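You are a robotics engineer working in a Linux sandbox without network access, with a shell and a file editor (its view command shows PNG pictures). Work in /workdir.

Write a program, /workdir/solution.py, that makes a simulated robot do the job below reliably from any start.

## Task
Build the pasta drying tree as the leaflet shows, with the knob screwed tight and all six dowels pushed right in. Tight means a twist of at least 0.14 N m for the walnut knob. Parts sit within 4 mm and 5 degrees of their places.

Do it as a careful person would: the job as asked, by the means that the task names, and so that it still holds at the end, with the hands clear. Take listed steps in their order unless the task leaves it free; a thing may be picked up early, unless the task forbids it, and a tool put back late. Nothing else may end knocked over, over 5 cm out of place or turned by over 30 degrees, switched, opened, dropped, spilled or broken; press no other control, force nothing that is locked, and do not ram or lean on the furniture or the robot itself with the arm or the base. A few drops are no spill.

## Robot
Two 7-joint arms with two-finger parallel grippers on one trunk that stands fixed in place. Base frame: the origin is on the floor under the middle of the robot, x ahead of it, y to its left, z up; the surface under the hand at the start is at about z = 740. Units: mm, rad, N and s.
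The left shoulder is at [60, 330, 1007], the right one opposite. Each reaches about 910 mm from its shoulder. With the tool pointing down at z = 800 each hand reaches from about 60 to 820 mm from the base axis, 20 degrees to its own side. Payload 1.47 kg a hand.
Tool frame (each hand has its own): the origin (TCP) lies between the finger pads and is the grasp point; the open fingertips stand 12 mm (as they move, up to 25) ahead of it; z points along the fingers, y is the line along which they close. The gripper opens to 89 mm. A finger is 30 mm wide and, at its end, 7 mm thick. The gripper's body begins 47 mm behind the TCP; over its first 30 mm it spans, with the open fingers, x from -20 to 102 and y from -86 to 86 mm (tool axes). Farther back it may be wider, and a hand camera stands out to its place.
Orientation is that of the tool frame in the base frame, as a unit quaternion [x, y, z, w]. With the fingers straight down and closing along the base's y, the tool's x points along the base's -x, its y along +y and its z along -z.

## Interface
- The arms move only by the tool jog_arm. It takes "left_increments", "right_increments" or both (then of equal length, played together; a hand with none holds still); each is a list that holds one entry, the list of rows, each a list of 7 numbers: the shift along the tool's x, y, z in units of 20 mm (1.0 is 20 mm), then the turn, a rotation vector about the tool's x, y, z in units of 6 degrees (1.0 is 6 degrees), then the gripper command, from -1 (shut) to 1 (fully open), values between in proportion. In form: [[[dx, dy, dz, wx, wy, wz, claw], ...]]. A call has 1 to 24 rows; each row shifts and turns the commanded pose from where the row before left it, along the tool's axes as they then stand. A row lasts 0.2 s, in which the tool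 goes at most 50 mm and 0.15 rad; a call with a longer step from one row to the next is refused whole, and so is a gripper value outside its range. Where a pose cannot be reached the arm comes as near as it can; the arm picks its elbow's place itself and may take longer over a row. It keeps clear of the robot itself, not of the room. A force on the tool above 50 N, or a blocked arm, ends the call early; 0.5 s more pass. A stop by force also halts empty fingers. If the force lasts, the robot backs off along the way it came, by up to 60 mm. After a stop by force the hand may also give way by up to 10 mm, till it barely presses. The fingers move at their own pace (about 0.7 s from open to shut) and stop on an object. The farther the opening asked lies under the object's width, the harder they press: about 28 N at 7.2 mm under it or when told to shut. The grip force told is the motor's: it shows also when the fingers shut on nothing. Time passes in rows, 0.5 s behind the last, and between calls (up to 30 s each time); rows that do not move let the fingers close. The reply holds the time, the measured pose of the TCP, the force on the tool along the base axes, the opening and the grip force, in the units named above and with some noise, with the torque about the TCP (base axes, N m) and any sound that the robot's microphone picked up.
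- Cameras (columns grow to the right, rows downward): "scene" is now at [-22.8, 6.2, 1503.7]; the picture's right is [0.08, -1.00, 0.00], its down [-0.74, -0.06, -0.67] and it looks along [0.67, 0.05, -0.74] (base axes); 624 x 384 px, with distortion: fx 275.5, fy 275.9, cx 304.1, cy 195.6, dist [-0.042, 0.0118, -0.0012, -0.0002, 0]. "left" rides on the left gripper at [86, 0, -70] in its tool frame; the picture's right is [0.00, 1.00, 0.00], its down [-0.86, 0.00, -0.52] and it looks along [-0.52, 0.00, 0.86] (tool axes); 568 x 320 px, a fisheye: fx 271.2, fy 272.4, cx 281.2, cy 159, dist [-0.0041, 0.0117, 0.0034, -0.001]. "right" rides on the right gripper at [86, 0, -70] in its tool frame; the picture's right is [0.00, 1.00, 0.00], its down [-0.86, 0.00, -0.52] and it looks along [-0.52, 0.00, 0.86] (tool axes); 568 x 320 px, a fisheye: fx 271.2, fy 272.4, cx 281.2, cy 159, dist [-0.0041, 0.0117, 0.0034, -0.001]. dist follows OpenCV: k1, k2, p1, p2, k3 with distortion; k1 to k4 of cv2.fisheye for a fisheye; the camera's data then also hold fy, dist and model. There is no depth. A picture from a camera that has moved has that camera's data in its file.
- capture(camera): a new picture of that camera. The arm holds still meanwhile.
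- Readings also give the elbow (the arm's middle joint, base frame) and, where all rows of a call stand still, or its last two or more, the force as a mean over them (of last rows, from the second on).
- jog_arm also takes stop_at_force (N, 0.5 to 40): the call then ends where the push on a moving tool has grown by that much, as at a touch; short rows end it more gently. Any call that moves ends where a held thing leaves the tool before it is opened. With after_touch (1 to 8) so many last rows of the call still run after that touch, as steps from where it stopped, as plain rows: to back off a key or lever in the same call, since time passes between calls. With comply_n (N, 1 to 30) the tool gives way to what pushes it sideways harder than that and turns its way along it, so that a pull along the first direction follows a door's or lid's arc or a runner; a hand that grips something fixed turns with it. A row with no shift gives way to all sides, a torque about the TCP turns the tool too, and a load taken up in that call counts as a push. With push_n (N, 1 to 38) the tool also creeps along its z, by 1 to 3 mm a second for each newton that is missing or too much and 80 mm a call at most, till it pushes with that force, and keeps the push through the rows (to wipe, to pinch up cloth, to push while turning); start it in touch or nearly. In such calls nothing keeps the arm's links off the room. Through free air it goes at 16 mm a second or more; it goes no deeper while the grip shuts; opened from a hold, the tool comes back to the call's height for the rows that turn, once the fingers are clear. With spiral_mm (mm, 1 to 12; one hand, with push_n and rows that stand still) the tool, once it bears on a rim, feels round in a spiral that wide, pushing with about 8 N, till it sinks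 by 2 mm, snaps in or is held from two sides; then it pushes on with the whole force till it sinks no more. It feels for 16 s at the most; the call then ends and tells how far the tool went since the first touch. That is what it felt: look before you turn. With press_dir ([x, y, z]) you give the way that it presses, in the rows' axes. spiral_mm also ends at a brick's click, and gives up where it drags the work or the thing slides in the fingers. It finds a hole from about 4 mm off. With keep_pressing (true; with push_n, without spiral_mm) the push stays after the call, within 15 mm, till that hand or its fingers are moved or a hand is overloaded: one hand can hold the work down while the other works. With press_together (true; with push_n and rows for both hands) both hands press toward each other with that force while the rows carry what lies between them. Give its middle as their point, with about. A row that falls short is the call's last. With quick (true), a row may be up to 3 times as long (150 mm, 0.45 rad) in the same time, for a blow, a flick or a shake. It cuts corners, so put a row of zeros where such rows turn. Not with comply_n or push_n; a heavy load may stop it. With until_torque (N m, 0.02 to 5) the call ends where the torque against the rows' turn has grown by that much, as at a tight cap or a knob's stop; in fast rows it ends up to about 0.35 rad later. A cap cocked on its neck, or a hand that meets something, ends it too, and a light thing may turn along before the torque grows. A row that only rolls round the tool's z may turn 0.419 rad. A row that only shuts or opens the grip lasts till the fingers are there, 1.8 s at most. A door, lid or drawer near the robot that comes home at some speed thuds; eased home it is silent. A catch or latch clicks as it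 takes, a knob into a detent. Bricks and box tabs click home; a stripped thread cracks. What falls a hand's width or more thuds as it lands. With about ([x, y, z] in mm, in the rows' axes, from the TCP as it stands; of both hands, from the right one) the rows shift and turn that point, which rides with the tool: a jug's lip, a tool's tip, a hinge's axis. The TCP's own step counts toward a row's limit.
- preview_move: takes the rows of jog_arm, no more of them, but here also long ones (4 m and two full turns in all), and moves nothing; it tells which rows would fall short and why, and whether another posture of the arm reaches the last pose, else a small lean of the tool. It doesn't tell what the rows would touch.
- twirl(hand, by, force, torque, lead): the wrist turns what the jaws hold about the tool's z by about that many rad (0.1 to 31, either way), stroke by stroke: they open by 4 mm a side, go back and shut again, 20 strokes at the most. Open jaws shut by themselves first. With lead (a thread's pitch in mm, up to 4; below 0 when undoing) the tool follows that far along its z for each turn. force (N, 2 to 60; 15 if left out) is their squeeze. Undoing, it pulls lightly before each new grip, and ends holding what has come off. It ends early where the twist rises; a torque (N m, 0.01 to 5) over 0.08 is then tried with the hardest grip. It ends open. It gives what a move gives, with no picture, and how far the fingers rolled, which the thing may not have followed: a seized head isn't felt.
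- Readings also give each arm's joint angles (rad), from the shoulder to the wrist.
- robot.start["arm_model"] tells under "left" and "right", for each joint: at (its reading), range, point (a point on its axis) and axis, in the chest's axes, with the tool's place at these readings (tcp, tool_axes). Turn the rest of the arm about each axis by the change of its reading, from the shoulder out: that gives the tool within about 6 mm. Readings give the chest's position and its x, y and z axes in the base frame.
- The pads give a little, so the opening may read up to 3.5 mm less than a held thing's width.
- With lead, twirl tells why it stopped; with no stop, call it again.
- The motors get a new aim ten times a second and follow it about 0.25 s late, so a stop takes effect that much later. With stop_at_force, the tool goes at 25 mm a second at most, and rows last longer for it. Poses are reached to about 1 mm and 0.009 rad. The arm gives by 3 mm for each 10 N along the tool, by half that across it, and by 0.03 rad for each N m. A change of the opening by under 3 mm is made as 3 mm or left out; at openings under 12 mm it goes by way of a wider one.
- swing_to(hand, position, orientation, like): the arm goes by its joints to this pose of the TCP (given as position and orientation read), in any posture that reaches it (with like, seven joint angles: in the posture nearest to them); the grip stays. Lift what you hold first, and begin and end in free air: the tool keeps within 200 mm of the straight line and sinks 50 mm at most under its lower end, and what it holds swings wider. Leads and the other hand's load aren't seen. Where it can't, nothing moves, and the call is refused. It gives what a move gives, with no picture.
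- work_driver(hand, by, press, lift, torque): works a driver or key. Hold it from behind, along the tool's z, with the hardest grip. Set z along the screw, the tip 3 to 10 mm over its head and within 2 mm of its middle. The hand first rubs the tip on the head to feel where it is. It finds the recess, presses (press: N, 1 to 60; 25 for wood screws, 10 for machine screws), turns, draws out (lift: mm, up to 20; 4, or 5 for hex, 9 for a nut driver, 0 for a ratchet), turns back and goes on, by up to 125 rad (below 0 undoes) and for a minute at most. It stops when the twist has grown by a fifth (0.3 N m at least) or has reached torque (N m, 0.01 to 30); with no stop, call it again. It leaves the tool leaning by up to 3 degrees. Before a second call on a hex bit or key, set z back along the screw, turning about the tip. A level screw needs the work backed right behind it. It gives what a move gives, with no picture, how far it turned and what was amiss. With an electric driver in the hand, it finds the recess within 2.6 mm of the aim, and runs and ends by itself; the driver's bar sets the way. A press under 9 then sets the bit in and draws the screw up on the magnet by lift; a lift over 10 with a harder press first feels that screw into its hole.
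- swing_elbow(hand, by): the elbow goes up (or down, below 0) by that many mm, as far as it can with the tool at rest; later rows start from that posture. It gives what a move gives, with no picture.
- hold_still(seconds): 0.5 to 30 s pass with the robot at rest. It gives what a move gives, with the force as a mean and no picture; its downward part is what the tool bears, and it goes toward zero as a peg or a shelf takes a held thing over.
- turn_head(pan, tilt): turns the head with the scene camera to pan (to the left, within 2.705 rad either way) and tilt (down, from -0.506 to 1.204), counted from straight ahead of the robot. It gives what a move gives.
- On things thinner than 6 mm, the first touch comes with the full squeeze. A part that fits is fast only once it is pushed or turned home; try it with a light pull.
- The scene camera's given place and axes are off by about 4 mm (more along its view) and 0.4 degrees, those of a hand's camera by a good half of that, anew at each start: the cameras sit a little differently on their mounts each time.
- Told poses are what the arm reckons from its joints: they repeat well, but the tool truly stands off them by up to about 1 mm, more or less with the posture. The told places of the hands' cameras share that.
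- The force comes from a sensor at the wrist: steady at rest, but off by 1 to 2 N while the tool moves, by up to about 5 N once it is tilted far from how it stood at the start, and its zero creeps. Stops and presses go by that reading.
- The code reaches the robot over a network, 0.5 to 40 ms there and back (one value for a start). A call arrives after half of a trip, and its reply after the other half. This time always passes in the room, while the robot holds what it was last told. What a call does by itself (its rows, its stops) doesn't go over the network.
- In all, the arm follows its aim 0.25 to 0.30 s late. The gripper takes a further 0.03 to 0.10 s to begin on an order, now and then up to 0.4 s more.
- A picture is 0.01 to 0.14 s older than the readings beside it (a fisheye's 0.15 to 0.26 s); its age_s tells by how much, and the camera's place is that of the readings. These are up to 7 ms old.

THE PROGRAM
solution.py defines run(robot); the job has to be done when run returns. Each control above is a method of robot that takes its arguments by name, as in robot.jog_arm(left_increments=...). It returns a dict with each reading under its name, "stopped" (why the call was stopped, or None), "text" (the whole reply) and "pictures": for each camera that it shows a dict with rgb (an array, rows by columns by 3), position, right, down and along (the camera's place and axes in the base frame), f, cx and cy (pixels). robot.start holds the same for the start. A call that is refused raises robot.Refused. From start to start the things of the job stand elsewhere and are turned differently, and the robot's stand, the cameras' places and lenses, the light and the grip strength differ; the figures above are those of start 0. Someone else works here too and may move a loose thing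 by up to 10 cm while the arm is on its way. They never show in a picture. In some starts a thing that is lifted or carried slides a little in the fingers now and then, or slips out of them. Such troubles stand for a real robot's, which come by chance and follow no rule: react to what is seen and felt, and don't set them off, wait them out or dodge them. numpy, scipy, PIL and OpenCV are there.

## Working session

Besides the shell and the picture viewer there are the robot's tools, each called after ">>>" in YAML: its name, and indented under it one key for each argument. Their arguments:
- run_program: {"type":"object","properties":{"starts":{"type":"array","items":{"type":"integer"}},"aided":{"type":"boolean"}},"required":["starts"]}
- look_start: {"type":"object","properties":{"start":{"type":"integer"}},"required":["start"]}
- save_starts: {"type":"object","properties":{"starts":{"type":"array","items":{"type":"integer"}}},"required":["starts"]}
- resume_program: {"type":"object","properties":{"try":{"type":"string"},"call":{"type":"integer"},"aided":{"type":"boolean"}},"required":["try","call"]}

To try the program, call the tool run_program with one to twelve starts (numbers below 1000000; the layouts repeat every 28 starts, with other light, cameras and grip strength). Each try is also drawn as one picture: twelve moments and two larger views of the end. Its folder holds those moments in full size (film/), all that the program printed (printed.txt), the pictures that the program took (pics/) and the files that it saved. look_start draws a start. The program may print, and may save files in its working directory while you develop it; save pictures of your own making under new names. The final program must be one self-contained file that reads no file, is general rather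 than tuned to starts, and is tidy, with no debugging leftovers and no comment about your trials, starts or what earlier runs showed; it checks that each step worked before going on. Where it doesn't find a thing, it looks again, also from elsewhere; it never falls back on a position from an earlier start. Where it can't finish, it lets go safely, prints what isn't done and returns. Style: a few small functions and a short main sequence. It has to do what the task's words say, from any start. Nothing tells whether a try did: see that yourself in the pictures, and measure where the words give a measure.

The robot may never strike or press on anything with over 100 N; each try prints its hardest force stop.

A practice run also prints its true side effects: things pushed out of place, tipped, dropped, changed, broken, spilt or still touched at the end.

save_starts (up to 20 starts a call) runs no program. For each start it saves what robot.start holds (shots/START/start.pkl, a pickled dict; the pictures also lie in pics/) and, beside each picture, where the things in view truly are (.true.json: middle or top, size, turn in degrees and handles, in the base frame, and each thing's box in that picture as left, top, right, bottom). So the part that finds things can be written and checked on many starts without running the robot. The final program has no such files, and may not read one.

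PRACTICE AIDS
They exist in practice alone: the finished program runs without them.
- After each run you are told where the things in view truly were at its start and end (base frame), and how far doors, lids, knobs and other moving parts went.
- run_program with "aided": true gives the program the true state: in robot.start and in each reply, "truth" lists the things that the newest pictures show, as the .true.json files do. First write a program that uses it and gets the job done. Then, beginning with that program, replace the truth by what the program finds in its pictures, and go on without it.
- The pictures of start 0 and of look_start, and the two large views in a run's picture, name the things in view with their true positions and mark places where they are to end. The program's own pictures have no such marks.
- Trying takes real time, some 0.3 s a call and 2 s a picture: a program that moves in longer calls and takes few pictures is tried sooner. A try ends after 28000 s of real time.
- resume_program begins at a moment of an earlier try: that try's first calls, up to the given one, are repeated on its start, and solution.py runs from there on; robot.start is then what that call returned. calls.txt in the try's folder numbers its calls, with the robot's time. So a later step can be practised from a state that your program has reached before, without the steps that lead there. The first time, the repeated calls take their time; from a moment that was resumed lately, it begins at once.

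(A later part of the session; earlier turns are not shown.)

```bash
cd /workdir; cat src/60*.py; cat dev/t31.py
```

```text
# ---------------------------------------------------------------- the steps

# For each part: what it sits on, how high, how deep it goes on, and from where its seat is seen.
SEATS = {"post": ("foot", SOCKET_TOP - SOCKET_DEPTH, SOCKET_DEPTH, (-70, 125, 40)),
         "hub": ("post", POST_SHOULDER, POST_LENGTH - POST_SHOULDER, (-105, 30, 5)),
         "knob": ("hub", HUB_HEIGHT, 10, (-62, 0, 45))}


def hold_over(hand, name):
    """Brings the held part just over its seat, lined up by the hand's camera. Gives the seat's pose."""
    bench, (below, height, depth, viewpoint) = hand.bench, SEATS[name]
    tool = lambda seat, up: bench.parts[below] @ pose(up * Z) @ seat @ inv(hand.grasp)
    for _ in range(4):
        seats = [pose(height * Z, turn * Z) for turn in range(0, 360, 30 if name == "knob" else 60)] * 2
        plans = []
        for i, seat in enumerate(seats):
            T = tool(seat, 0)
            aside = np.multiply(viewpoint, (1, 1 if i < len(seats) / 2 else -1, 1))
            plans.append([moved(T, carry(frame((0, 0, 0), Z, T[:3, 0] + T[:3, 2]), aside)), tool(seat, depth + 20), T])
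        seat = seats[hand.travel(plans, spare=bench.built)]
        view, believed = hand.look(), bench.parts[below]
        check_load(hand, [view])
        if not bench.find(below, view):
            raise Trouble(f"the {below} is not where it was")
        if change(below, believed, bench.parts[below]) < 12:
            break
    hand.go(moved(hand.tool, max(0, tool(seat, depth + 20)[2, 3] - hand.tool[2, 3]) * Z))
    hand.go(tool(seat, depth + 20))
    check_load(hand, [hand.look()])
    hand.go(tool(seat, depth + 4), step=8, exact=True)
    return bench.parts[below] @ seat


def push_on(bench, name):
    """Fits the post into the foot, or the hub onto the post."""
    hand = bench.right
    take(hand, name)
    for _ in range(3):
        seat = hold_over(hand, name)
        over = hand.tool
        press(hand, -Z, 20, spiral_mm=4)
        bench.call("hold_still", seconds=0.6)
        print("SEAT", name, (inv(seat) @ hand.tool @ hand.grasp)[:3, 3], turn_of(inv(seat) @ hand.tool @ hand.grasp))
        if (inv(seat) @ hand.tool @ hand.grasp)[2, 3] < SEATS[name][2] / 6:
            let_go(hand)
            return bench.build(name, seat)
        hand.go(moved(hand.tool, (over[2, 3] + 15 - hand.tool[2, 3]) * Z), step=8)
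    raise Trouble(f"the {name} does not go home")


def way_to_work(bench):
    """The shift that takes the tree to where the right hand can work on it from above."""
    spots = np.linspace((550, -190, TABLE), (700, -190, TABLE), 31)
    return (spots[np.argmax(bench.inside(spots) > FOOT_RADIUS + 30)] - bench.parts["foot"][:3, 3]) * (1, 1, 0)


def slide_tree(hand, most):
    """Slides the tree towards its work place, the post held low down with a finger behind it."""
    bench, post = hand.bench, hand.bench.parts["post"]
    way = unit(way_to_work(bench)) * min(np.linalg.norm(way_to_work(bench)), most)
    ends = [(post @ G, moved(post, way) @ pose(turn=turn * Z) @ G) for turn in (0, 20, -20, 40, -40)
            for G in (leaning(70 * Z, towards, 72) for towards in range(30, 390, 60))]
    hand.open()
    start, end = ends[hand.travel([[a @ pose(-90 * Z), a, b, b @ pose(-90 * Z)] for a, b in ends], spare=bench.built,
                                  costs=[abs(a[:3, 2] @ unit(way)) + abs(b[:3, 2] @ unit(way)) for a, b in ends])]
    if not bench.find("foot", hand.look()):
        raise Trouble("the tree is not where it was")
    if change("post", post, bench.parts["post"]) > 20:
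        return
    if not (hand.go(bench.parts["post"] @ inv(post) @ start, exact=True, stop_at_force=7) and 22 < hand.grip(0) < 31):
        raise Trouble("the fingers missed the post")
    hand.go(end, step=8)
    bench.move("post", end @ inv(start) @ post)
    hand.open()
    hand.go(hand.tool @ pose(-90 * Z))
    if not bench.find("foot", hand.look()):
        raise Trouble("the tree has not come along")


def set_knob(bench):
    """Takes the knob out of the tree's way, slides the tree within reach and sets the knob on. Gives its seat."""
    hand = bench.right
    if apart(bench.parts["foot"][:3, 3], bench.left.shoulder) > 870 and not hand.load:
        slide_tree(hand, 100)
    take(hand, "knob")
    for _ in range(3):
        if np.linalg.norm(way_to_work(bench)) > 25:
            hover(hand)
            slide_tree(bench.left, 400)
    bench.left.park()
    seat = hold_over(hand, "knob")
    over = hand.tool
    for aside in (0 * Z, *ring(6, 1.3)):
        hand.go(moved(over, aside), exact=True)
        press(hand, -Z, 7)
        print("SEAT knob", (inv(seat) @ hand.tool @ hand.grasp)[:3, 3])
        if (inv(seat) @ hand.tool @ hand.grasp)[2, 3] < 8:
            hand.load = None
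            return seat
    hand.go(moved(hand.tool, 30 * Z))
    raise Trouble("the knob does not find the stud")


def turn_knob(hand, seat, way):
    """Turns the knob down (1) till it is tight or up (-1) till it is off; gives the turns that took."""
    turns = 0
    for _ in range(8):
        hand.grip(50)
        hand.go(leaning(carry(seat, KNOB_HEIGHT * Z), heading(hand.tool[:3, 0]), 0), stop_at_force=5)
        reply = hand.bench.call("twirl", hand=hand.side, by=10 * way, force=15, torque=KNOB_TORQUE, lead=way)
        turns += reply["fingers rolled"] / (2 * np.pi)
        if reply["stopped"]:
            return turns if "torque" in reply["stopped"] else 0
    return 0


def screw_knob(bench):
    """Screws the knob on. Unless it comes tight at the end of its thread, it is taken off again."""
    hand, seat = bench.right, set_knob(bench)
    if turn_knob(hand, seat, 1) < 4:
        turn_knob(hand, seat, -1)
        if OPENINGS["knob"][1] < hand.width < OPENINGS["knob"][2]:
            hand.load, hand.grasp, hand.claw = "knob", inv(leaning(33 * Z, 0, 0)), -1
            hand.go(moved(hand.tool, 30 * Z))
        raise Trouble("the knob does not run down its thread")
    let_go(hand)
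    bench.build("knob", seat)


def hold_hub(bench, headings, turn=0):
    """Takes the hub by its top edge, the camera at one of these headings, with room for a turn.

    The fingers creep down in a turn, so for one they start higher and keep off the dowels if they can."""
    hand, hub = bench.right, bench.parts["hub"]
    grips = [leaning((HUB_HEIGHT + (7.5 if turn else 6)) * Z, towards, 0) for towards in headings]
    dowels = [sum(f"dowel {(towards + side) // 60 % 6}" in bench.built for side in (90, 270)) for towards in headings]
    hand.open()
    grip = grips[hand.travel([[hub @ G @ pose(-50 * Z), hub @ G, hub @ pose(turn=turn * Z) @ G] for G in grips],
                             spare=bench.built, costs=dowels if turn else 0)]
    if not bench.find("hub", hand.look()):
        raise Trouble("the hub is not where it was")
    grip = bench.parts["hub"] @ grip
    if not (hand.go(grip @ pose(-10 * Z), exact=True, stop_at_force=6)
            and hand.go(grip, stop_at_force=6) and 76 < hand.grip(0) < 83):
        raise Trouble("the fingers missed the hub")


def release_hub(bench):
    bench.right.grip(OPEN)
    bench.right.go(moved(bench.right.tool, 50 * Z))


def turn_hub(bench, angle):
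    """Turns the tree on the table by its hub, going a little beyond and back for the play in its joints."""
    hand, slack = bench.right, 7 * np.sign(angle)
    hold_hub(bench, range(30, 390, 60), angle + slack)
    start = hand.tool
    hand.go(start @ pose(turn=-(angle + slack) * Z), step=12)
    hand.jog([(0, 0, 0, 0, 0, slack / 2)] * 2 + STILL * 2)
    bench.move("hub", hand.tool @ inv(start) @ bench.parts["hub"])
    release_hub(bench)


def turn_tree(bench, face):
    """Turns the tree, stroke by stroke, till a hole faces the left arm; any hole may be the first."""
    angle = lambda: wrap(100 - heading(bench.parts["hub"][:3, 0]) - 60 * face)
    if bench.built[-1] == "knob":
        bench.parts["hub"] = bench.parts["hub"] @ pose(turn=(angle() - wrap(angle(), 60)) * Z)
    for _ in range(3):
        if abs(angle()) > 10:
            turn_hub(bench, np.clip(angle(), -70, 70))


def look_at_hub(hand):
    """A hand's view with its camera pose trimmed so that the hub shows where it is believed to be."""
    view, hub = hand.look(), hand.bench.parts["hub"]
    T, share = fit_part("hub", hub, [hand.bench.cleared(view, "hub")], view.camera, (1.5, 1.5, 1.5, 0.3, 0.3, 0.3))
    if share > 0.5:
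        view.camera = hub @ inv(T) @ view.camera
    return view


def squeeze(bench, way, force, travel):
    """Pushes the left hand along a line and eases off again; True if it met the force within the travel.

    The right hand leans against the push, so that the tree stays upright and the dowel cannot jam."""
    left, right = bench.left, bench.right
    start, steady, zero = left.tool, right.tool, left.read("wrist_force")
    pushes = []
    for aim in (force, 0):
        for _ in range(30):
            gone = (left.tool - start)[:3, 3] @ way
            pushes.append((zero - left.read("wrist_force")) @ way)
            print("SEAT", round(gone, 1), round(pushes[-1], 1), (left.read("wrist_force") - zero + pushes[-1] * way), (right.tool - steady)[:3, 3], right.width)
            if np.sign(aim - 1) * (aim - pushes[-1]) < 2 or (aim and gone > travel):
                break
            give = ARM_GIVE * np.clip(aim - pushes[-1], -20, 8) * way
            bench.go_both(moved(start, gone * way + give), moved(steady, -give))
    bench.go_both(moved(left.tool, (steady - right.tool)[:3, 3]), steady)
    return max(pushes) > force - 2


def fetch_dowel(bench, face):
    """Takes a dowel with the left hand, the next from the rest if no other is known, and steadies the hub."""
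    if "dowel" not in bench.parts:
        rest = bench.parts["rest"]
        across = rest[:3, 1] * np.sign(rest[0, 1])
        bench.parts["dowel"] = resting("dowel", rest[:3, 3] + (40 * face - 100) * across, heading(rest[:3, 0]))[0]
    bring_within_reach(bench.left, "dowel")
    hold_hub(bench, (60 * face + 30, 60 * face - 30))
    take(bench.left, "dowel")


def start_dowel(bench, face):
    """Lines the held dowel up with a hole, by both hands' cameras, and pushes it in as far as the grip can."""
    hand, mouth, steady = bench.left, bench.parts["hub"] @ hole_mouth(face), bench.right.tool
    tool = lambda roll, out: mouth @ pose(out * Z, roll * Z) @ inv(hand.grasp)
    depth = lambda: -(inv(bench.right.tool @ inv(steady) @ mouth) @ hand.tool @ hand.grasp)[2, 3]
    rolls = [roll for roll in range(0, 360, 10) if abs(tool(roll, 0)[2, 1]) < 0.3 and tool(roll, 0)[2, 2] < -0.4]
    roll = rolls[hand.travel([[tool(roll, out) for out in (50, 8, -HOLE_DEPTH)] for roll in rolls], spare=bench.built,
                             costs=[abs(tool(roll, 0)[2, 1]) for roll in rolls])]
    check_load(hand, [hand.look()])
    for _ in range(3):
        for out in (20, 7):
            hand.go(tool(roll, out), stop_at_force=5)
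            check_load(hand, [look_at_hub(hand), look_at_hub(bench.right)])
        hand.go(tool(roll, 3), exact=True, stop_at_force=4)
        if not hand.go(tool(roll, -6), stop_at_force=4):
            press(hand, -mouth[:3, 2], 8, spiral_mm=3)
            press(hand, -mouth[:3, 2], 1, rows=12)
        print("SEAT started", round(depth(), 1))
        if depth() > 4:
            hand.load = None
            del bench.parts["dowel"]
            bench.build(f"dowel {face}", mouth @ pose(-HOLE_DEPTH * Z))
            squeeze(bench, -mouth[:3, 2], 30, HOLE_DEPTH + 1 - depth())
            let_go(hand)
            return release_hub(bench)
    hand.go(tool(roll, 40))
    raise Trouble("the dowel does not find its hole")


def measure_dowel(hand, face):
    """The pose of the dowel that a hand's camera shows in a hole, or None, and how deep it is in."""
    hub = hand.bench.parts["hub"]
    view, mouth = look_at_hub(hand), hub @ hole_mouth(face)
    view.hide(carry(hub, SHAPES["hub"][0][0]))
    guesses = [mouth @ pose(turn=(skew, droop, 0)) @ pose(-depth * Z)
               for depth, droop in ((HOLE_DEPTH, 1), (19, 2), (12, 3), (6, 3), (6, 8)) for skew in (0, 3, -3)]
    T, share = max((fit_part("dowel", guess, [view], mouth, (0.3, 0.3, 10, 3, 1, 0.1), "any") for guess in guesses),
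                   key=lambda result: result[1])
    print("SEAT seen", hand.side, face, -(inv(mouth) @ T)[2, 3].round(1), turn_of(inv(mouth) @ T), round(share, 2))
    return (T, -(inv(mouth) @ T)[2, 3]) if share > 0.62 else (None, 0)


def see_dowel(bench, face):
    """Looks down on a hole with the left camera and measures the dowel in it, if there is one."""
    hand, mouth = bench.left, bench.parts["hub"] @ hole_mouth(face)
    bench.build(f"dowel {face}", mouth @ pose(-HOLE_DEPTH * Z))
    hand.open()
    hand.travel([[mouth @ pose((-up, 0, out), 180 * Y) @ pose(turn=-35 * Y)] for up in (90, 110) for out in (150, 170)])
    dowel, depth = measure_dowel(hand, face)
    if dowel is None:
        bench.built.remove(f"dowel {face}")
        del bench.parts[f"dowel {face}"]
    return dowel, depth


def push_end(bench, dowel, force):
    """Pushes on a dowel's end with the tips of the shut fingers; True if it bears that force."""
    hand = bench.left
    ends = [dowel @ pose((DOWEL_LENGTH + fingertip(0)) * Z, roll * Z) @ pose(turn=180 * Y) for roll in (0, 30, -30)]
    hand.grip(0)
    end = ends[hand.travel([[G @ pose(-30 * Z), G @ pose(20 * Z)] for G in ends], spare=bench.built, costs=(0, 1, 1))]
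    hand.go(end @ pose(-7 * Z), exact=True, stop_at_force=3)
    firm = squeeze(bench, end[:3, 2], force, 35)
    hand.go(end @ pose(-30 * Z))
    return firm


def push_home(bench, face):
    """Pushes the dowel in a hole till it is seen and felt to be right in; False if the hole is empty."""
    hold_hub(bench, (60 * face + 90, 60 * face - 90))
    for attempt in range(4):
        dowel, depth = see_dowel(bench, face)
        if dowel is None or (push_end(bench, dowel, 38 + 2 * attempt) and depth > HOLE_DEPTH - 2 - attempt / 2):
            break
    else:
        raise Trouble("the dowel does not go home")
    release_hub(bench)
    return dowel is not None


def fit_dowel(bench, face):
    """Fits a dowel into a hole. On a second go one may be in it already."""
    turn_tree(bench, face)
    if (bench.setbacks or f"dowel {face}" in bench.built) and not bench.left.load and push_home(bench, face):
        return
    fetch_dowel(bench, face)
    start_dowel(bench, face)
    if not push_home(bench, face):
        raise Trouble("the dowel is not in its hole")


def looks_home(bench, face):
    """Looks down on a dowel with the right camera, from several places if need be; True if it is right in."""
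    hand, mouth = bench.right, bench.parts["hub"] @ hole_mouth(face)
    rolls = (0, 180, 20, -20, 160, 200)
    hand.open()
    for aside in (0, 35, -35):
        eye = mouth @ frame((-170, aside, 150), (170, -aside, -30), Z)
        hand.travel([[eye @ pose(turn=roll * Z) @ inv(HAND_CAMERA)] for roll in rolls], costs=(0, 0, 1, 1, 1, 1))
        if measure_dowel(hand, face)[1] > HOLE_DEPTH - 0.7:
            return True
    return False


def inspect_dowel(bench, face):
    """Makes sure that later work has not shifted a dowel, and pushes it in again if it has."""
    if not looks_home(bench, face):
        fit_dowel(bench, face)
        clear_away(bench)


def free_hands(bench):
    """Draws back each hand that carries nothing."""
    for hand in bench.hands:
        if not hand.load:
            let_go(hand)


def clear_away(bench):
    """Lays down whatever is still held and takes both arms out of the way."""
    for hand in bench.hands:
        if hand.load:
            put_down(hand)
        hand.park()


def insist(bench, step, *arguments):
    """Does a step; after a setback it looks over the table and tries again. False if it keeps failing."""
    for bench.setbacks in range(10):
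        try:
            if bench.setbacks:
                bench.survey()
            step(bench, *arguments)
            return True
        except (Trouble, bench.robot.Refused) as trouble:
            print(f"Setback: {trouble}")
            with suppress(Trouble, bench.robot.Refused):
                free_hands(bench)
    return False


def run(robot):
    bench = Bench(robot)
    if (insist(bench, Bench.survey) and insist(bench, push_on, "post")
            and insist(bench, push_on, "hub") and insist(bench, screw_knob)):
        fitted = [face for face in range(6) if insist(bench, fit_dowel, face)]
        insist(bench, clear_away)
        home = [face for face in fitted if insist(bench, inspect_dowel, face)]
        missing = [f"dowel {face + 1}" for face in range(6) if face not in home]
    else:
        missing = [name for name in ("post", "hub", "knob", "dowels") if name not in bench.built]
    insist(bench, clear_away)
    print("Not done: " + ", ".join(missing) if missing else "The drying tree is built.")
exec(open('/workdir/dev/load.py').read())
from PIL import Image
def load(f):
    d=json.load(open(f[:-4]+'.json')); d['rgb']=np.array(Image.open(f).convert('RGB')); return View(d)
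P='/workdir/runs/056_start339/pics/'; ims=[]
for n in('149_scene','151_scene','173_right'):
    v=load(P+n+'.png'); print(n,[(round(s,2),p[:2].tolist()) for s,p,a in sightings('hub',v,6)])
    pl=Plan(v,PATTERNS['hub'][0]); px=v.project(pl.GRID+PATTERNS['hub'][0]*Z); im=sample(v.rgb,px).clip(0,255).astype(np.uint8)[...,::-1]
    k=np.zeros_like(im); k[pl.kinds['paint']]=(0,120,0); k[pl.kinds['beech']]=(0,140,255); k[~pl.seen]=(90,0,0)
    ims+=[im[::-1,::-1].copy(),k[::-1,::-1].copy()]
grid(ims,2,'/tmp/a.png')
```

```bash
cd /workdir; cat dev/load.py; python dev/t31.py; ls runs/056_start339/pics | tr '\n' ' ' | cut -c1-3000; C=200 dev/lt 056_start339 0 80 | tail -60
```

```text
import glob,sys,pickle,json
for f in sorted(glob.glob('/workdir/src/*.py')): exec(compile(open(f).read(),f,'exec'))
np.set_printoptions(precision=2,suppress=True,linewidth=170)
def draw(view,items,scale=2):
    im=cv2.resize(view.lens['rgb'][...,::-1],None,fx=scale,fy=scale,interpolation=cv2.INTER_CUBIC)
    m=cv2.resize(view.clear,None,fx=scale,fy=scale,interpolation=cv2.INTER_NEAREST)==0
    im[m]=(im[m]*0.7+np.array([70,0,0])).clip(0,255)
    for name,T in items:
        ed=outline(name,carry(inv(T),view.camera[:3,3])) if isinstance(name,str) else name
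        for (p,a,b),ch in ed:
            f,n,iv,g=view.edges(carry(T,p),a@T[:3,:3].T,b@T[:3,:3].T,ch,2)
            at=view.project(carry(T,p)); ok=g&(np.linalg.norm(f-at,axis=1)<1)
            for (u,v),o,i in zip(at,ok,iv):
                if abs(u)<3000 and abs(v)<3000:
                    cv2.circle(im,(int(((u+.5)*scale-.5)*16),int(((v+.5)*scale-.5)*16)),14,(0,255,0) if o else (0,0,255) if i else (255,128,0),-1,cv2.LINE_AA,4)
    return im
def grid(ims,cols,out='/workdir/dev/a.png'):
    h=max(i.shape[0] for i in ims);w=max(i.shape[1] for i in ims)
    W=np.zeros((h*((len(ims)+cols-1)//cols),w*cols,3),np.uint8)
    for k,i in enumerate(ims): W[k//cols*h:k//cols*h+i.shape[0],k%cols*w:k%cols*w+i.shape[1]]=i
    cv2.imwrite(out,W)
149_scene [(np.float64(0.46), [952.5, 232.5]), (np.float64(0.45), [935.0, 442.5]), (np.float64(0.41), [767.5, -575.0]), (np.float64(0.33), [800.0, -122.5]), (np.float64(0.3), [1037.5, 462.5]), (np.float64(0.27), [1030.0, 227.5])]
151_scene [(np.float64(0.46), [952.5, 235.0]), (np.float64(0.43), [932.5, 442.5]), (np.float64(0.42), [765.0, -575.0]), (np.float64(0.33), [797.5, -95.0]), (np.float64(0.3), [1040.0, 460.0]), (np.float64(0.28), [1032.5, 230.0])]
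173_right [(np.float64(0.6), [737.5, 362.5]), (np.float64(0.47), [720.0, 285.0]), (np.float64(0.46), [945.0, 437.5]), (np.float64(0.45), [960.0, 222.5]), (np.float64(0.41), [762.5, 447.5]), (np.float64(0.29), [710.0, 207.5])]
000_left.json 000_left.png 000_right.json 000_right.png 000_scene.json 000_scene.png 020_scene.json 020_scene.png 027_right.json 027_right.png 032_right.json 032_right.png 046_right.json 046_right.png 049_right.json 049_right.png 069_right.json 069_right.png 075_right.json 075_right.png 080_right.json 080_right.png 103_scene.json 103_scene.png 105_scene.json 105_scene.png 113_left.json 113_left.png 128_right.json 128_right.png 149_scene.json 149_scene.png 151_scene.json 151_scene.png 158_left.json 158_left.png 173_right.json 173_right.png 192_scene.json 192_scene.png 194_scene.json 194_scene.png 201_left.json 201_left.png 215_right.json 215_right.png 235_scene.json 235_scene.png 237_scene.json 237_scene.png 244_left.json 244_left.png 258_right.json 258_right.png 277_scene.json 277_scene.png 279_scene.json 279_scene.png 286_left.json 286_left.png 300_right.json 300_right.png 319_scene.json 319_scene.png 321_scene.json 321_scene.png 328_left.json 328_left.png 342_right.json 342_right.png 361_scene.json 361_scene.png 363_scene.json 363_scene.png 370_left.json 370_left.png 384_right.json 384_right.png 402_scene.json 402_scene.png 404_scene.json 404_scene.png 411_left.json 411_left.png 424_right.json 424_right.png 443_scene.json 443_scene.png 445_scene.json 445_scene.png 452_left.json 452_left.png 465_right.json 465_right.png 
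0 == STEP 0 survey cpu0 pic0
16 t19/1.0 turn_head r outlooks<survey {'pan': 0, 'tilt': 0.85} [ 330.2 -619.8 1079.8] F [-0.2 -0.3 -0.1] M [0.04, -0.04, 0.07] w 88.7  
17    truth scene foot [626, -81, 772] 169/0; post [596, -411, 753] 73/90; hub [736, -305, 758] -71/0; knob [695, -418, 758] -162/0
17 ## SEAT sighting foot 0.99 [622.5 -85.  740. ] 0.0
17 ## SEAT sighting rest 1.0 [642.5 170.  740. ] 78.0
17 ## SEAT sighting post 0.8 [ 592.5 -405.   740. ] 72.0
17 ## SEAT sighting hub 0.82 [ 725.  -307.5  740. ] 0.0
17 ## SEAT sighting knob 0.85 [ 695. -425.  740.] 0.0
17 == STEP 1 push_on cpu3 pic1 post
23    truth right foot [626, -81, 772] 169/0; post [596, -411, 753] 73/90; hub [736, -305, 758] -71/0; knob [695, -418, 758] -162/0
23    FIT 0 post find<pick_up<take<push_on share 1.00 mid [ 595.  -412.   752.9] moved [ 2.5 -7.  -0.1] [-0.   0.   0.9]
24 t31/2.0 jog_arm r grip<pick_up<take<push_on  [ 605.7 -364.5  867.9] F [ 0.  -0.1 -0.4] M [0.03, -0.03, -0.01] w 49.9  
25 t33/1.8 jog_arm r go<pick_up<take<push_on  [ 609.7 -362.7  809. ] F [ 0.1  0.1 -0.1] M [0.0, -0.03, -0.01] w 49.9  
26 t35/2.3 jog_arm r go<pick_up<take<push_on {'stop_at_force': 7} [ 612.  -357.3  767.6] F [ 0.1  0.  -0.2] M [0.0, -0.01, 0.0] w 49.9  
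27    truth right foot [626, -81, 772] 169/0; post [596, -411, 753] 73/90; hub [736, -305, 758] -71/0; knob [695, -418, 758] -162/0
27    FIT 1 post find<pick_up<take<push_on share 1.00 mid [ 595.3 -410.9  752.2] moved [ 0.3  1.  -0.9] [-0.   0.   0.1]
28 t37/2.0 jog_arm r grip<pick_up<take<push_on  [ 611.8 -357.3  767.7] F [ 0.   0.  -0.2] M [0.07, -0.06, -0.01] w 29.9  
29 t39/2.9 jog_arm r go<pick_up<take<push_on  [ 611.9 -357.4  837.6] F [ 0.3  0.  -1.5] M [0.07, -0.01, 0.01] w 29.9  
38    truth right foot [626, -81, 772] 169/0; post [480, -87, 962] -60/0; hub [736, -305, 758] -71/0; knob [695, -418, 758] -162/0
38    FIT 2 post check_load<hold_over<push_on share 0.93 mid [479.9 -87.2 960.3] moved [-1.  -0.2 -1.8] [-0.2  0.1  3.7]
38    FIT 3 post check_load<hold_over<push_on share 0.97 mid [480.  -87.2 962.1] moved [-0.9 -0.2  0. ] [-0.2 -0.   2.8]
38    FIT 4 post check_load<hold_over<push_on share 0.93 mid [479.8 -87.3 960.5] moved [-1.  -0.  -1.6] [-0.2  0.1 -3. ]
38    FIT 5 post check_load<hold_over<push_on share 0.97 mid [479.7 -87.3 961.7] moved [-0.9  0.  -0.4] [-0.2  0.  -2.4]
38    FIT 6 foot find<hold_over<push_on share 1.00 mid [625.4 -82.  771.5] moved [ 2.9  3.  -0.5] [  0.    0.  -10.2]
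39 t49/2.0 jog_arm r go<hold_over<push_on  [471.4 -73.4 926.1] F [-0.9 -1.1 -1.7] M [0.04, -0.04, 0.33] w 29.9  
40 t52/3.3 jog_arm r go<hold_over<push_on  [621.5 -66.7 926.3] F [-0.8 -1.1 -1.7] M [0.02, -0.01, 0.3] w 29.9  
41    truth right foot [626, -81, 772] 169/0; post [626, -81, 982] -72/0; hub [736, -305, 758] -71/0; knob [695, -418, 758] -162/0
41    FIT 7 post check_load<hold_over<push_on share 0.86 mid [626.3 -81.4 981.6] moved [-0.  -0.3 -0.5] [-0.   0.1  2.3]
41    FIT 8 post check_load<hold_over<push_on share 0.96 mid [626.2 -81.5 981.3] moved [-0.1 -0.2 -0.7] [-0.   0.   3.6]
41    FIT 9 post check_load<hold_over<push_on share 0.86 mid [626.  -81.5 981.6] moved [-0.1 -0.  -0.5] [-0.   0.1 -2.4]
41    FIT 10 post check_load<hold_over<push_on share 0.96 mid [626.1 -81.5 981.2] moved [-0.1 -0.1 -0.8] [-0.   0.  -3.5]
42 t54/2.1 jog_arm r go<hold_over<push_on  [619.6 -67.7 910.9] F [-0.9 -1.2 -1.7] M [0.01, -0.02, 0.32] w 29.9  
43 t74/31.4 jog_arm r press<push_on {'push_n': 20, 'press_dir': [-0.97, 0.0, 0.26], 'spiral_mm': 4} [619.5 -66.1 865.8] F [-12.6  -5.8   9.3] M [-0.26, 0.41, 0.12] w 29.9  the right tool went since th
44 t75/1.8 hold_still r push_on  [619.8 -66.2 865.8] F [-11.7  -5.4   8.9] M [-0.29, 0.46, 0.08] w 29.9  
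44 ## SEAT post [-0.2  1.  -1. ] [1.  0.7 1.1]
45 t77/3.1 jog_arm r grip<let_go<push_on  [619.7 -66.2 865.8] F [-1.2 -1.2 -0.4] M [0.01, -0.04, 0.36] w 51.6  
46 t79/2.0 jog_arm r go<let_go<push_on  [600.2 -11.3 919. ] F [-1.  -1.4 -0.5] M [0.0, -0.05, 0.33] w 51.6  
46 == STEP 2 push_on cpu4 pic6 hub
47 t81/1.5 jog_arm r grip<open<find_hub_top<take<push_on  [600.2 -11.4 918.9] F [-1.  -1.3 -0.6] M [-0.01, -0.06, 0.33] w 88.7  
56    truth right foot [624, -81, 772] 170/0; post [624, -81, 922] -70/0; hub [736, -305, 758] -71/0; knob [695, -418, 758] -162/0
56    FIT 11 block find<find_hub_top<take<push_on share 1.00 mid [ 736.3 -303.7  756.8] moved [11.3  3.8 -1.2] [ -0.    0.  -11.1]
56 ## SEAT top 110.72562 244.48393 [0.8 0.2 0.6]
61    truth right foot [624, -81, 772] 170/0; post [624, -81, 922] -70/0; hub [736, -305, 758] -71/0; knob [695, -418, 758] -162/0
61    FIT 12 block find<pick_up<take<push_on share 1.00 mid [ 736.6 -303.9  756.6] moved [ 0.3 -0.2 -1.4] [0. 0. 0.]
62 t100/1.3 jog_arm r grip<pick_up<take<push_on  [ 692.7 -319.2  848.5] F [-0.4 -0.6 -0.8] M [0.12, -0.23, 0.09] w 88.7  
63 t102/1.4 jog_arm r go<pick_up<take<push_on  [ 718.4 -309.9  801.1] F [-0.4 -0.7 -1. ] M [0.14, -0.26, 0.1] w 88.7  
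64 t104/2.5 jog_arm r go<pick_up<take<push_on {'stop_at_force': 7} [ 736.6 -304.2  768.4] F [-0.4 -0.6 -0.7] M [0.11, -0.22, 0.09] w 88.7  
65    truth right foot [624, -81, 772] 170/0; post [624, -81, 922] -70/0; hub [736, -305, 758] -71/0; knob [695, -418, 758] -162/0
65    FIT 13 block find<pick_up<take<push_on share 0.96 mid [ 736.4 -303.9  756.6] moved [-0.2  0.  -1.4] [0.  0.  0.1]
66 t106/3.2 jog_arm r grip<pick_up<take<push_on  [ 736.8 -303.8  768.7] F [-0.1 -1.4 -0.2] M [0.01, -0.24, 0.11] w 80.0  
67 t109/3.4 jog_arm r go<pick_up<take<push_on  [ 736.3 -303.4  838.1] F [-0.2 -0.4 -2.1] M [0.1, -0.21, 0.07] w 80.0  
72 ## Setback: the hub has slipped out of the fingers
73 t115/0.7 jog_arm l grip<let_go<free_hands  [ 329.8  619.8 1080. ] F [ 0.3  0.4 -1.4] M [0.04, -0.03, -0.02] w 88.7 STOP stopped in row 1 (right hand): the held thing left the tool; the commanded po
74 t117/1.8 jog_arm l go<let_go<free_hands  [ 308.6  598.4 1173.9] F [ 0.8  0.6 -1.9] M [0.03, 0.01, 0.0] w 88.7  
75 t118/1.2 jog_arm r grip<let_go<free_hands  [ 757.7 -511.3 1078.7] F [-0.6 -0.6 -0.4] M [0.03, -0.08, 0.18] w 22.0  
76 t120/1.6 jog_arm r go<let_go<free_hands  [ 743.6 -464.2 1157.4] F [-0.6 -0.8 -0.2] M [0.07, -0.07, 0.19] w 22.0  
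```

View /tmp/a.png

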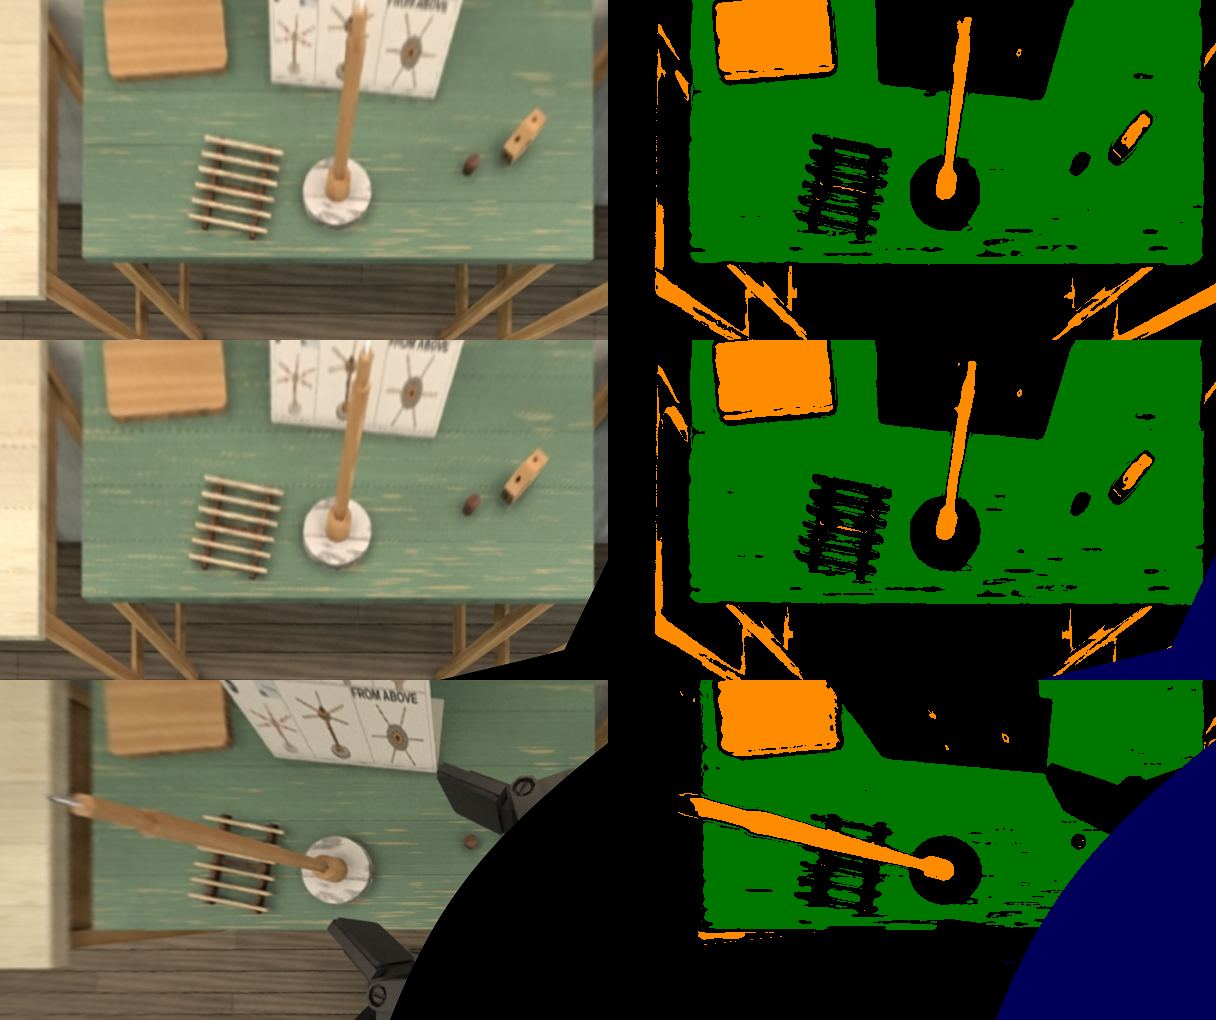

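```bash
cd /workdir; grep -a "sighting hub\|Setback" runs/056_start339/printed.txt | head -50; ls runs | wc -l; ls runs/056_start339; sed -n 1,60p dev/debug.py
```

```text
72 Setback: the hub has slipped out of the fingers
115 Setback: the left hand cannot get there
155 Setback: the left hand cannot get there
195 Setback: the left hand cannot get there
235 Setback: the left hand cannot get there
275 Setback: the left hand cannot get there
315 Setback: the left hand cannot get there
355 Setback: the left hand cannot get there
395 Setback: the left hand cannot get there
435 Setback: the left hand cannot get there
230
calls.txt
film
film.png
fits.pkl
log.txt
pics
printed.txt
solution.py
states.pkl
swings.pkl


# ======================================================== development wrapper
import pickle as _pk, sys as _sys, traceback as _tb, builtins as _bi
np.set_printoptions(precision=1,suppress=True,linewidth=200)
_LOG=[]; _OUT=open('log.txt','w'); _N=[0]; _TRUTH=[None]; _PICS=[]; _PT=[0]
def _log(*a): _bi.print(_N[0],*a,file=_OUT); _OUT.flush()
_T0=__import__('time').process_time
def print(*a):
    if not str(a[0]).startswith('SEAT'): _bi.print(_N[0],*a)
    _log('##',*a)
def _where():
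    f=_sys._getframe(2); names=[]
    while f and len(names)<5:
        n=f.f_code.co_name
        if not n.startswith(('_','<')) and n not in('call','jog','fit_part','fitted','run','insist'): names.append(n)
        if n=='run': break
        f=f.f_back
    return '<'.join(names)
_SW=[]; _BENCH=[]; _HELD={}; _DROPS=[]
class _Robot:
    def __init__(s,r): s.r=r; s.start=r.start; s.Refused=r.Refused
    def __getattr__(s,name):
        def f(**k):
            if _BENCH and name in('jog_arm','swing_to'):
                for h in _BENCH[0].hands:
                    _HELD[h.side]=_HELD.get(h.side,0)+1 if h.load else 0
                    plan=[d for d in _DROPS if d[0]==h.load]
                    if plan and _HELD[h.side]==1 and plan[0][1]==0: _DROPS.remove(plan[0]); _HELD[h.side]=1000
                    elif plan and _HELD[h.side]==plan[0][1]:
                        _DROPS.remove(plan[0])
                        for claw in (2*(h.width+8)/89-1,-1):
                            _N[0]+=1; r=s.r.jog_arm(**{h.side+'_increments':[[[0,0,0,0,0,0,min(1,claw)]]*4]})
                        _log('## INJECTED DROP',h.load,_where(),h.tool[:3,3]); _bi.print(_N[0],'INJECTED DROP',h.load,h.tool[:3,3].round())
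                        return r
            _N[0]+=1; w0=__import__('time').time()
            try: r=getattr(s.r,name)(**k)
            except s.r.Refused as e:
                _log(name,_where(),'REFUSED',e,{a:np.round(b,3).tolist() for a,b in k.items() if a in('like','position')},[np.round(h.read('joint angles'),3).tolist() for h in _BENCH[0].hands]); raise
            if name=='swing_to': _SW.append((_N[0],k,[h.read('joint angles') for h in _BENCH[0].hands],r[k['hand']+'_joint angles'],r['clock']-_BENCH[0].reply['clock'],r['stopped']))
            if name=='capture':
                for p in r['pictures'].values(): p['call']=_N[0]
                _TRUTH[0]=r.get('truth'); _PT[0]+=__import__('time').time()-w0
                if r.get('truth'): _log('   truth',k['camera'],'; '.join(f"{t['name'].split()[-1]} {t['centre']} {t['yaw']:.0f}/{t['tilt']}" for t in r['truth'] if 'leaflet' not in t['name']).replace('.0',''))
                return r
            side=k.get('hand') or ('left' if 'left_increments' in k else 'right' if 'right_increments' in k else f.__globals__.get('_SIDE','right'))
            f.__globals__['_SIDE']=side
            opt={a:(np.round(b,2).tolist() if a=='press_dir' else b) for a,b in k.items() if 'increments' not in a and a not in('hand','position','orientation','like','seconds')}
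            std=('clock','left_','right_','chest ','head pan')
            extra=' | '.join(l for l in r['text'].split('\n') if l.strip() and not l.startswith(std) and 'joints allow a turn' not in l)
            _log(f"t{r['clock']:.0f}/{__import__('time').time()-w0:.1f}",name,side[0],_where(),opt or '',np.array(r[side+'_position']),'F',np.array(r[side+'_wrist_force']),'M',r[side+'_moment'],'w',r[side+'_gripper_width'],('STOP '+str(r['stopped'])) if r['stopped'] else '',extra[:400])
            return r
        return f
_fit_part=fit_part
def fit_part(name,T,views,about,leeway,*a,**k):
    R,share=_fit_part(name,T,views,about,leeway,*a,**k)
    d=inv(about)@R@inv(T)@about
    _log('   FIT',len(_LOG),name,_where(),f'share {share:.2f}','mid',middle(name,R),'moved',d[:3,3],turn_of(d))
    for v in views:
        if not any(v.lens is p for p in _PICS): _PICS.append(v.lens)
```

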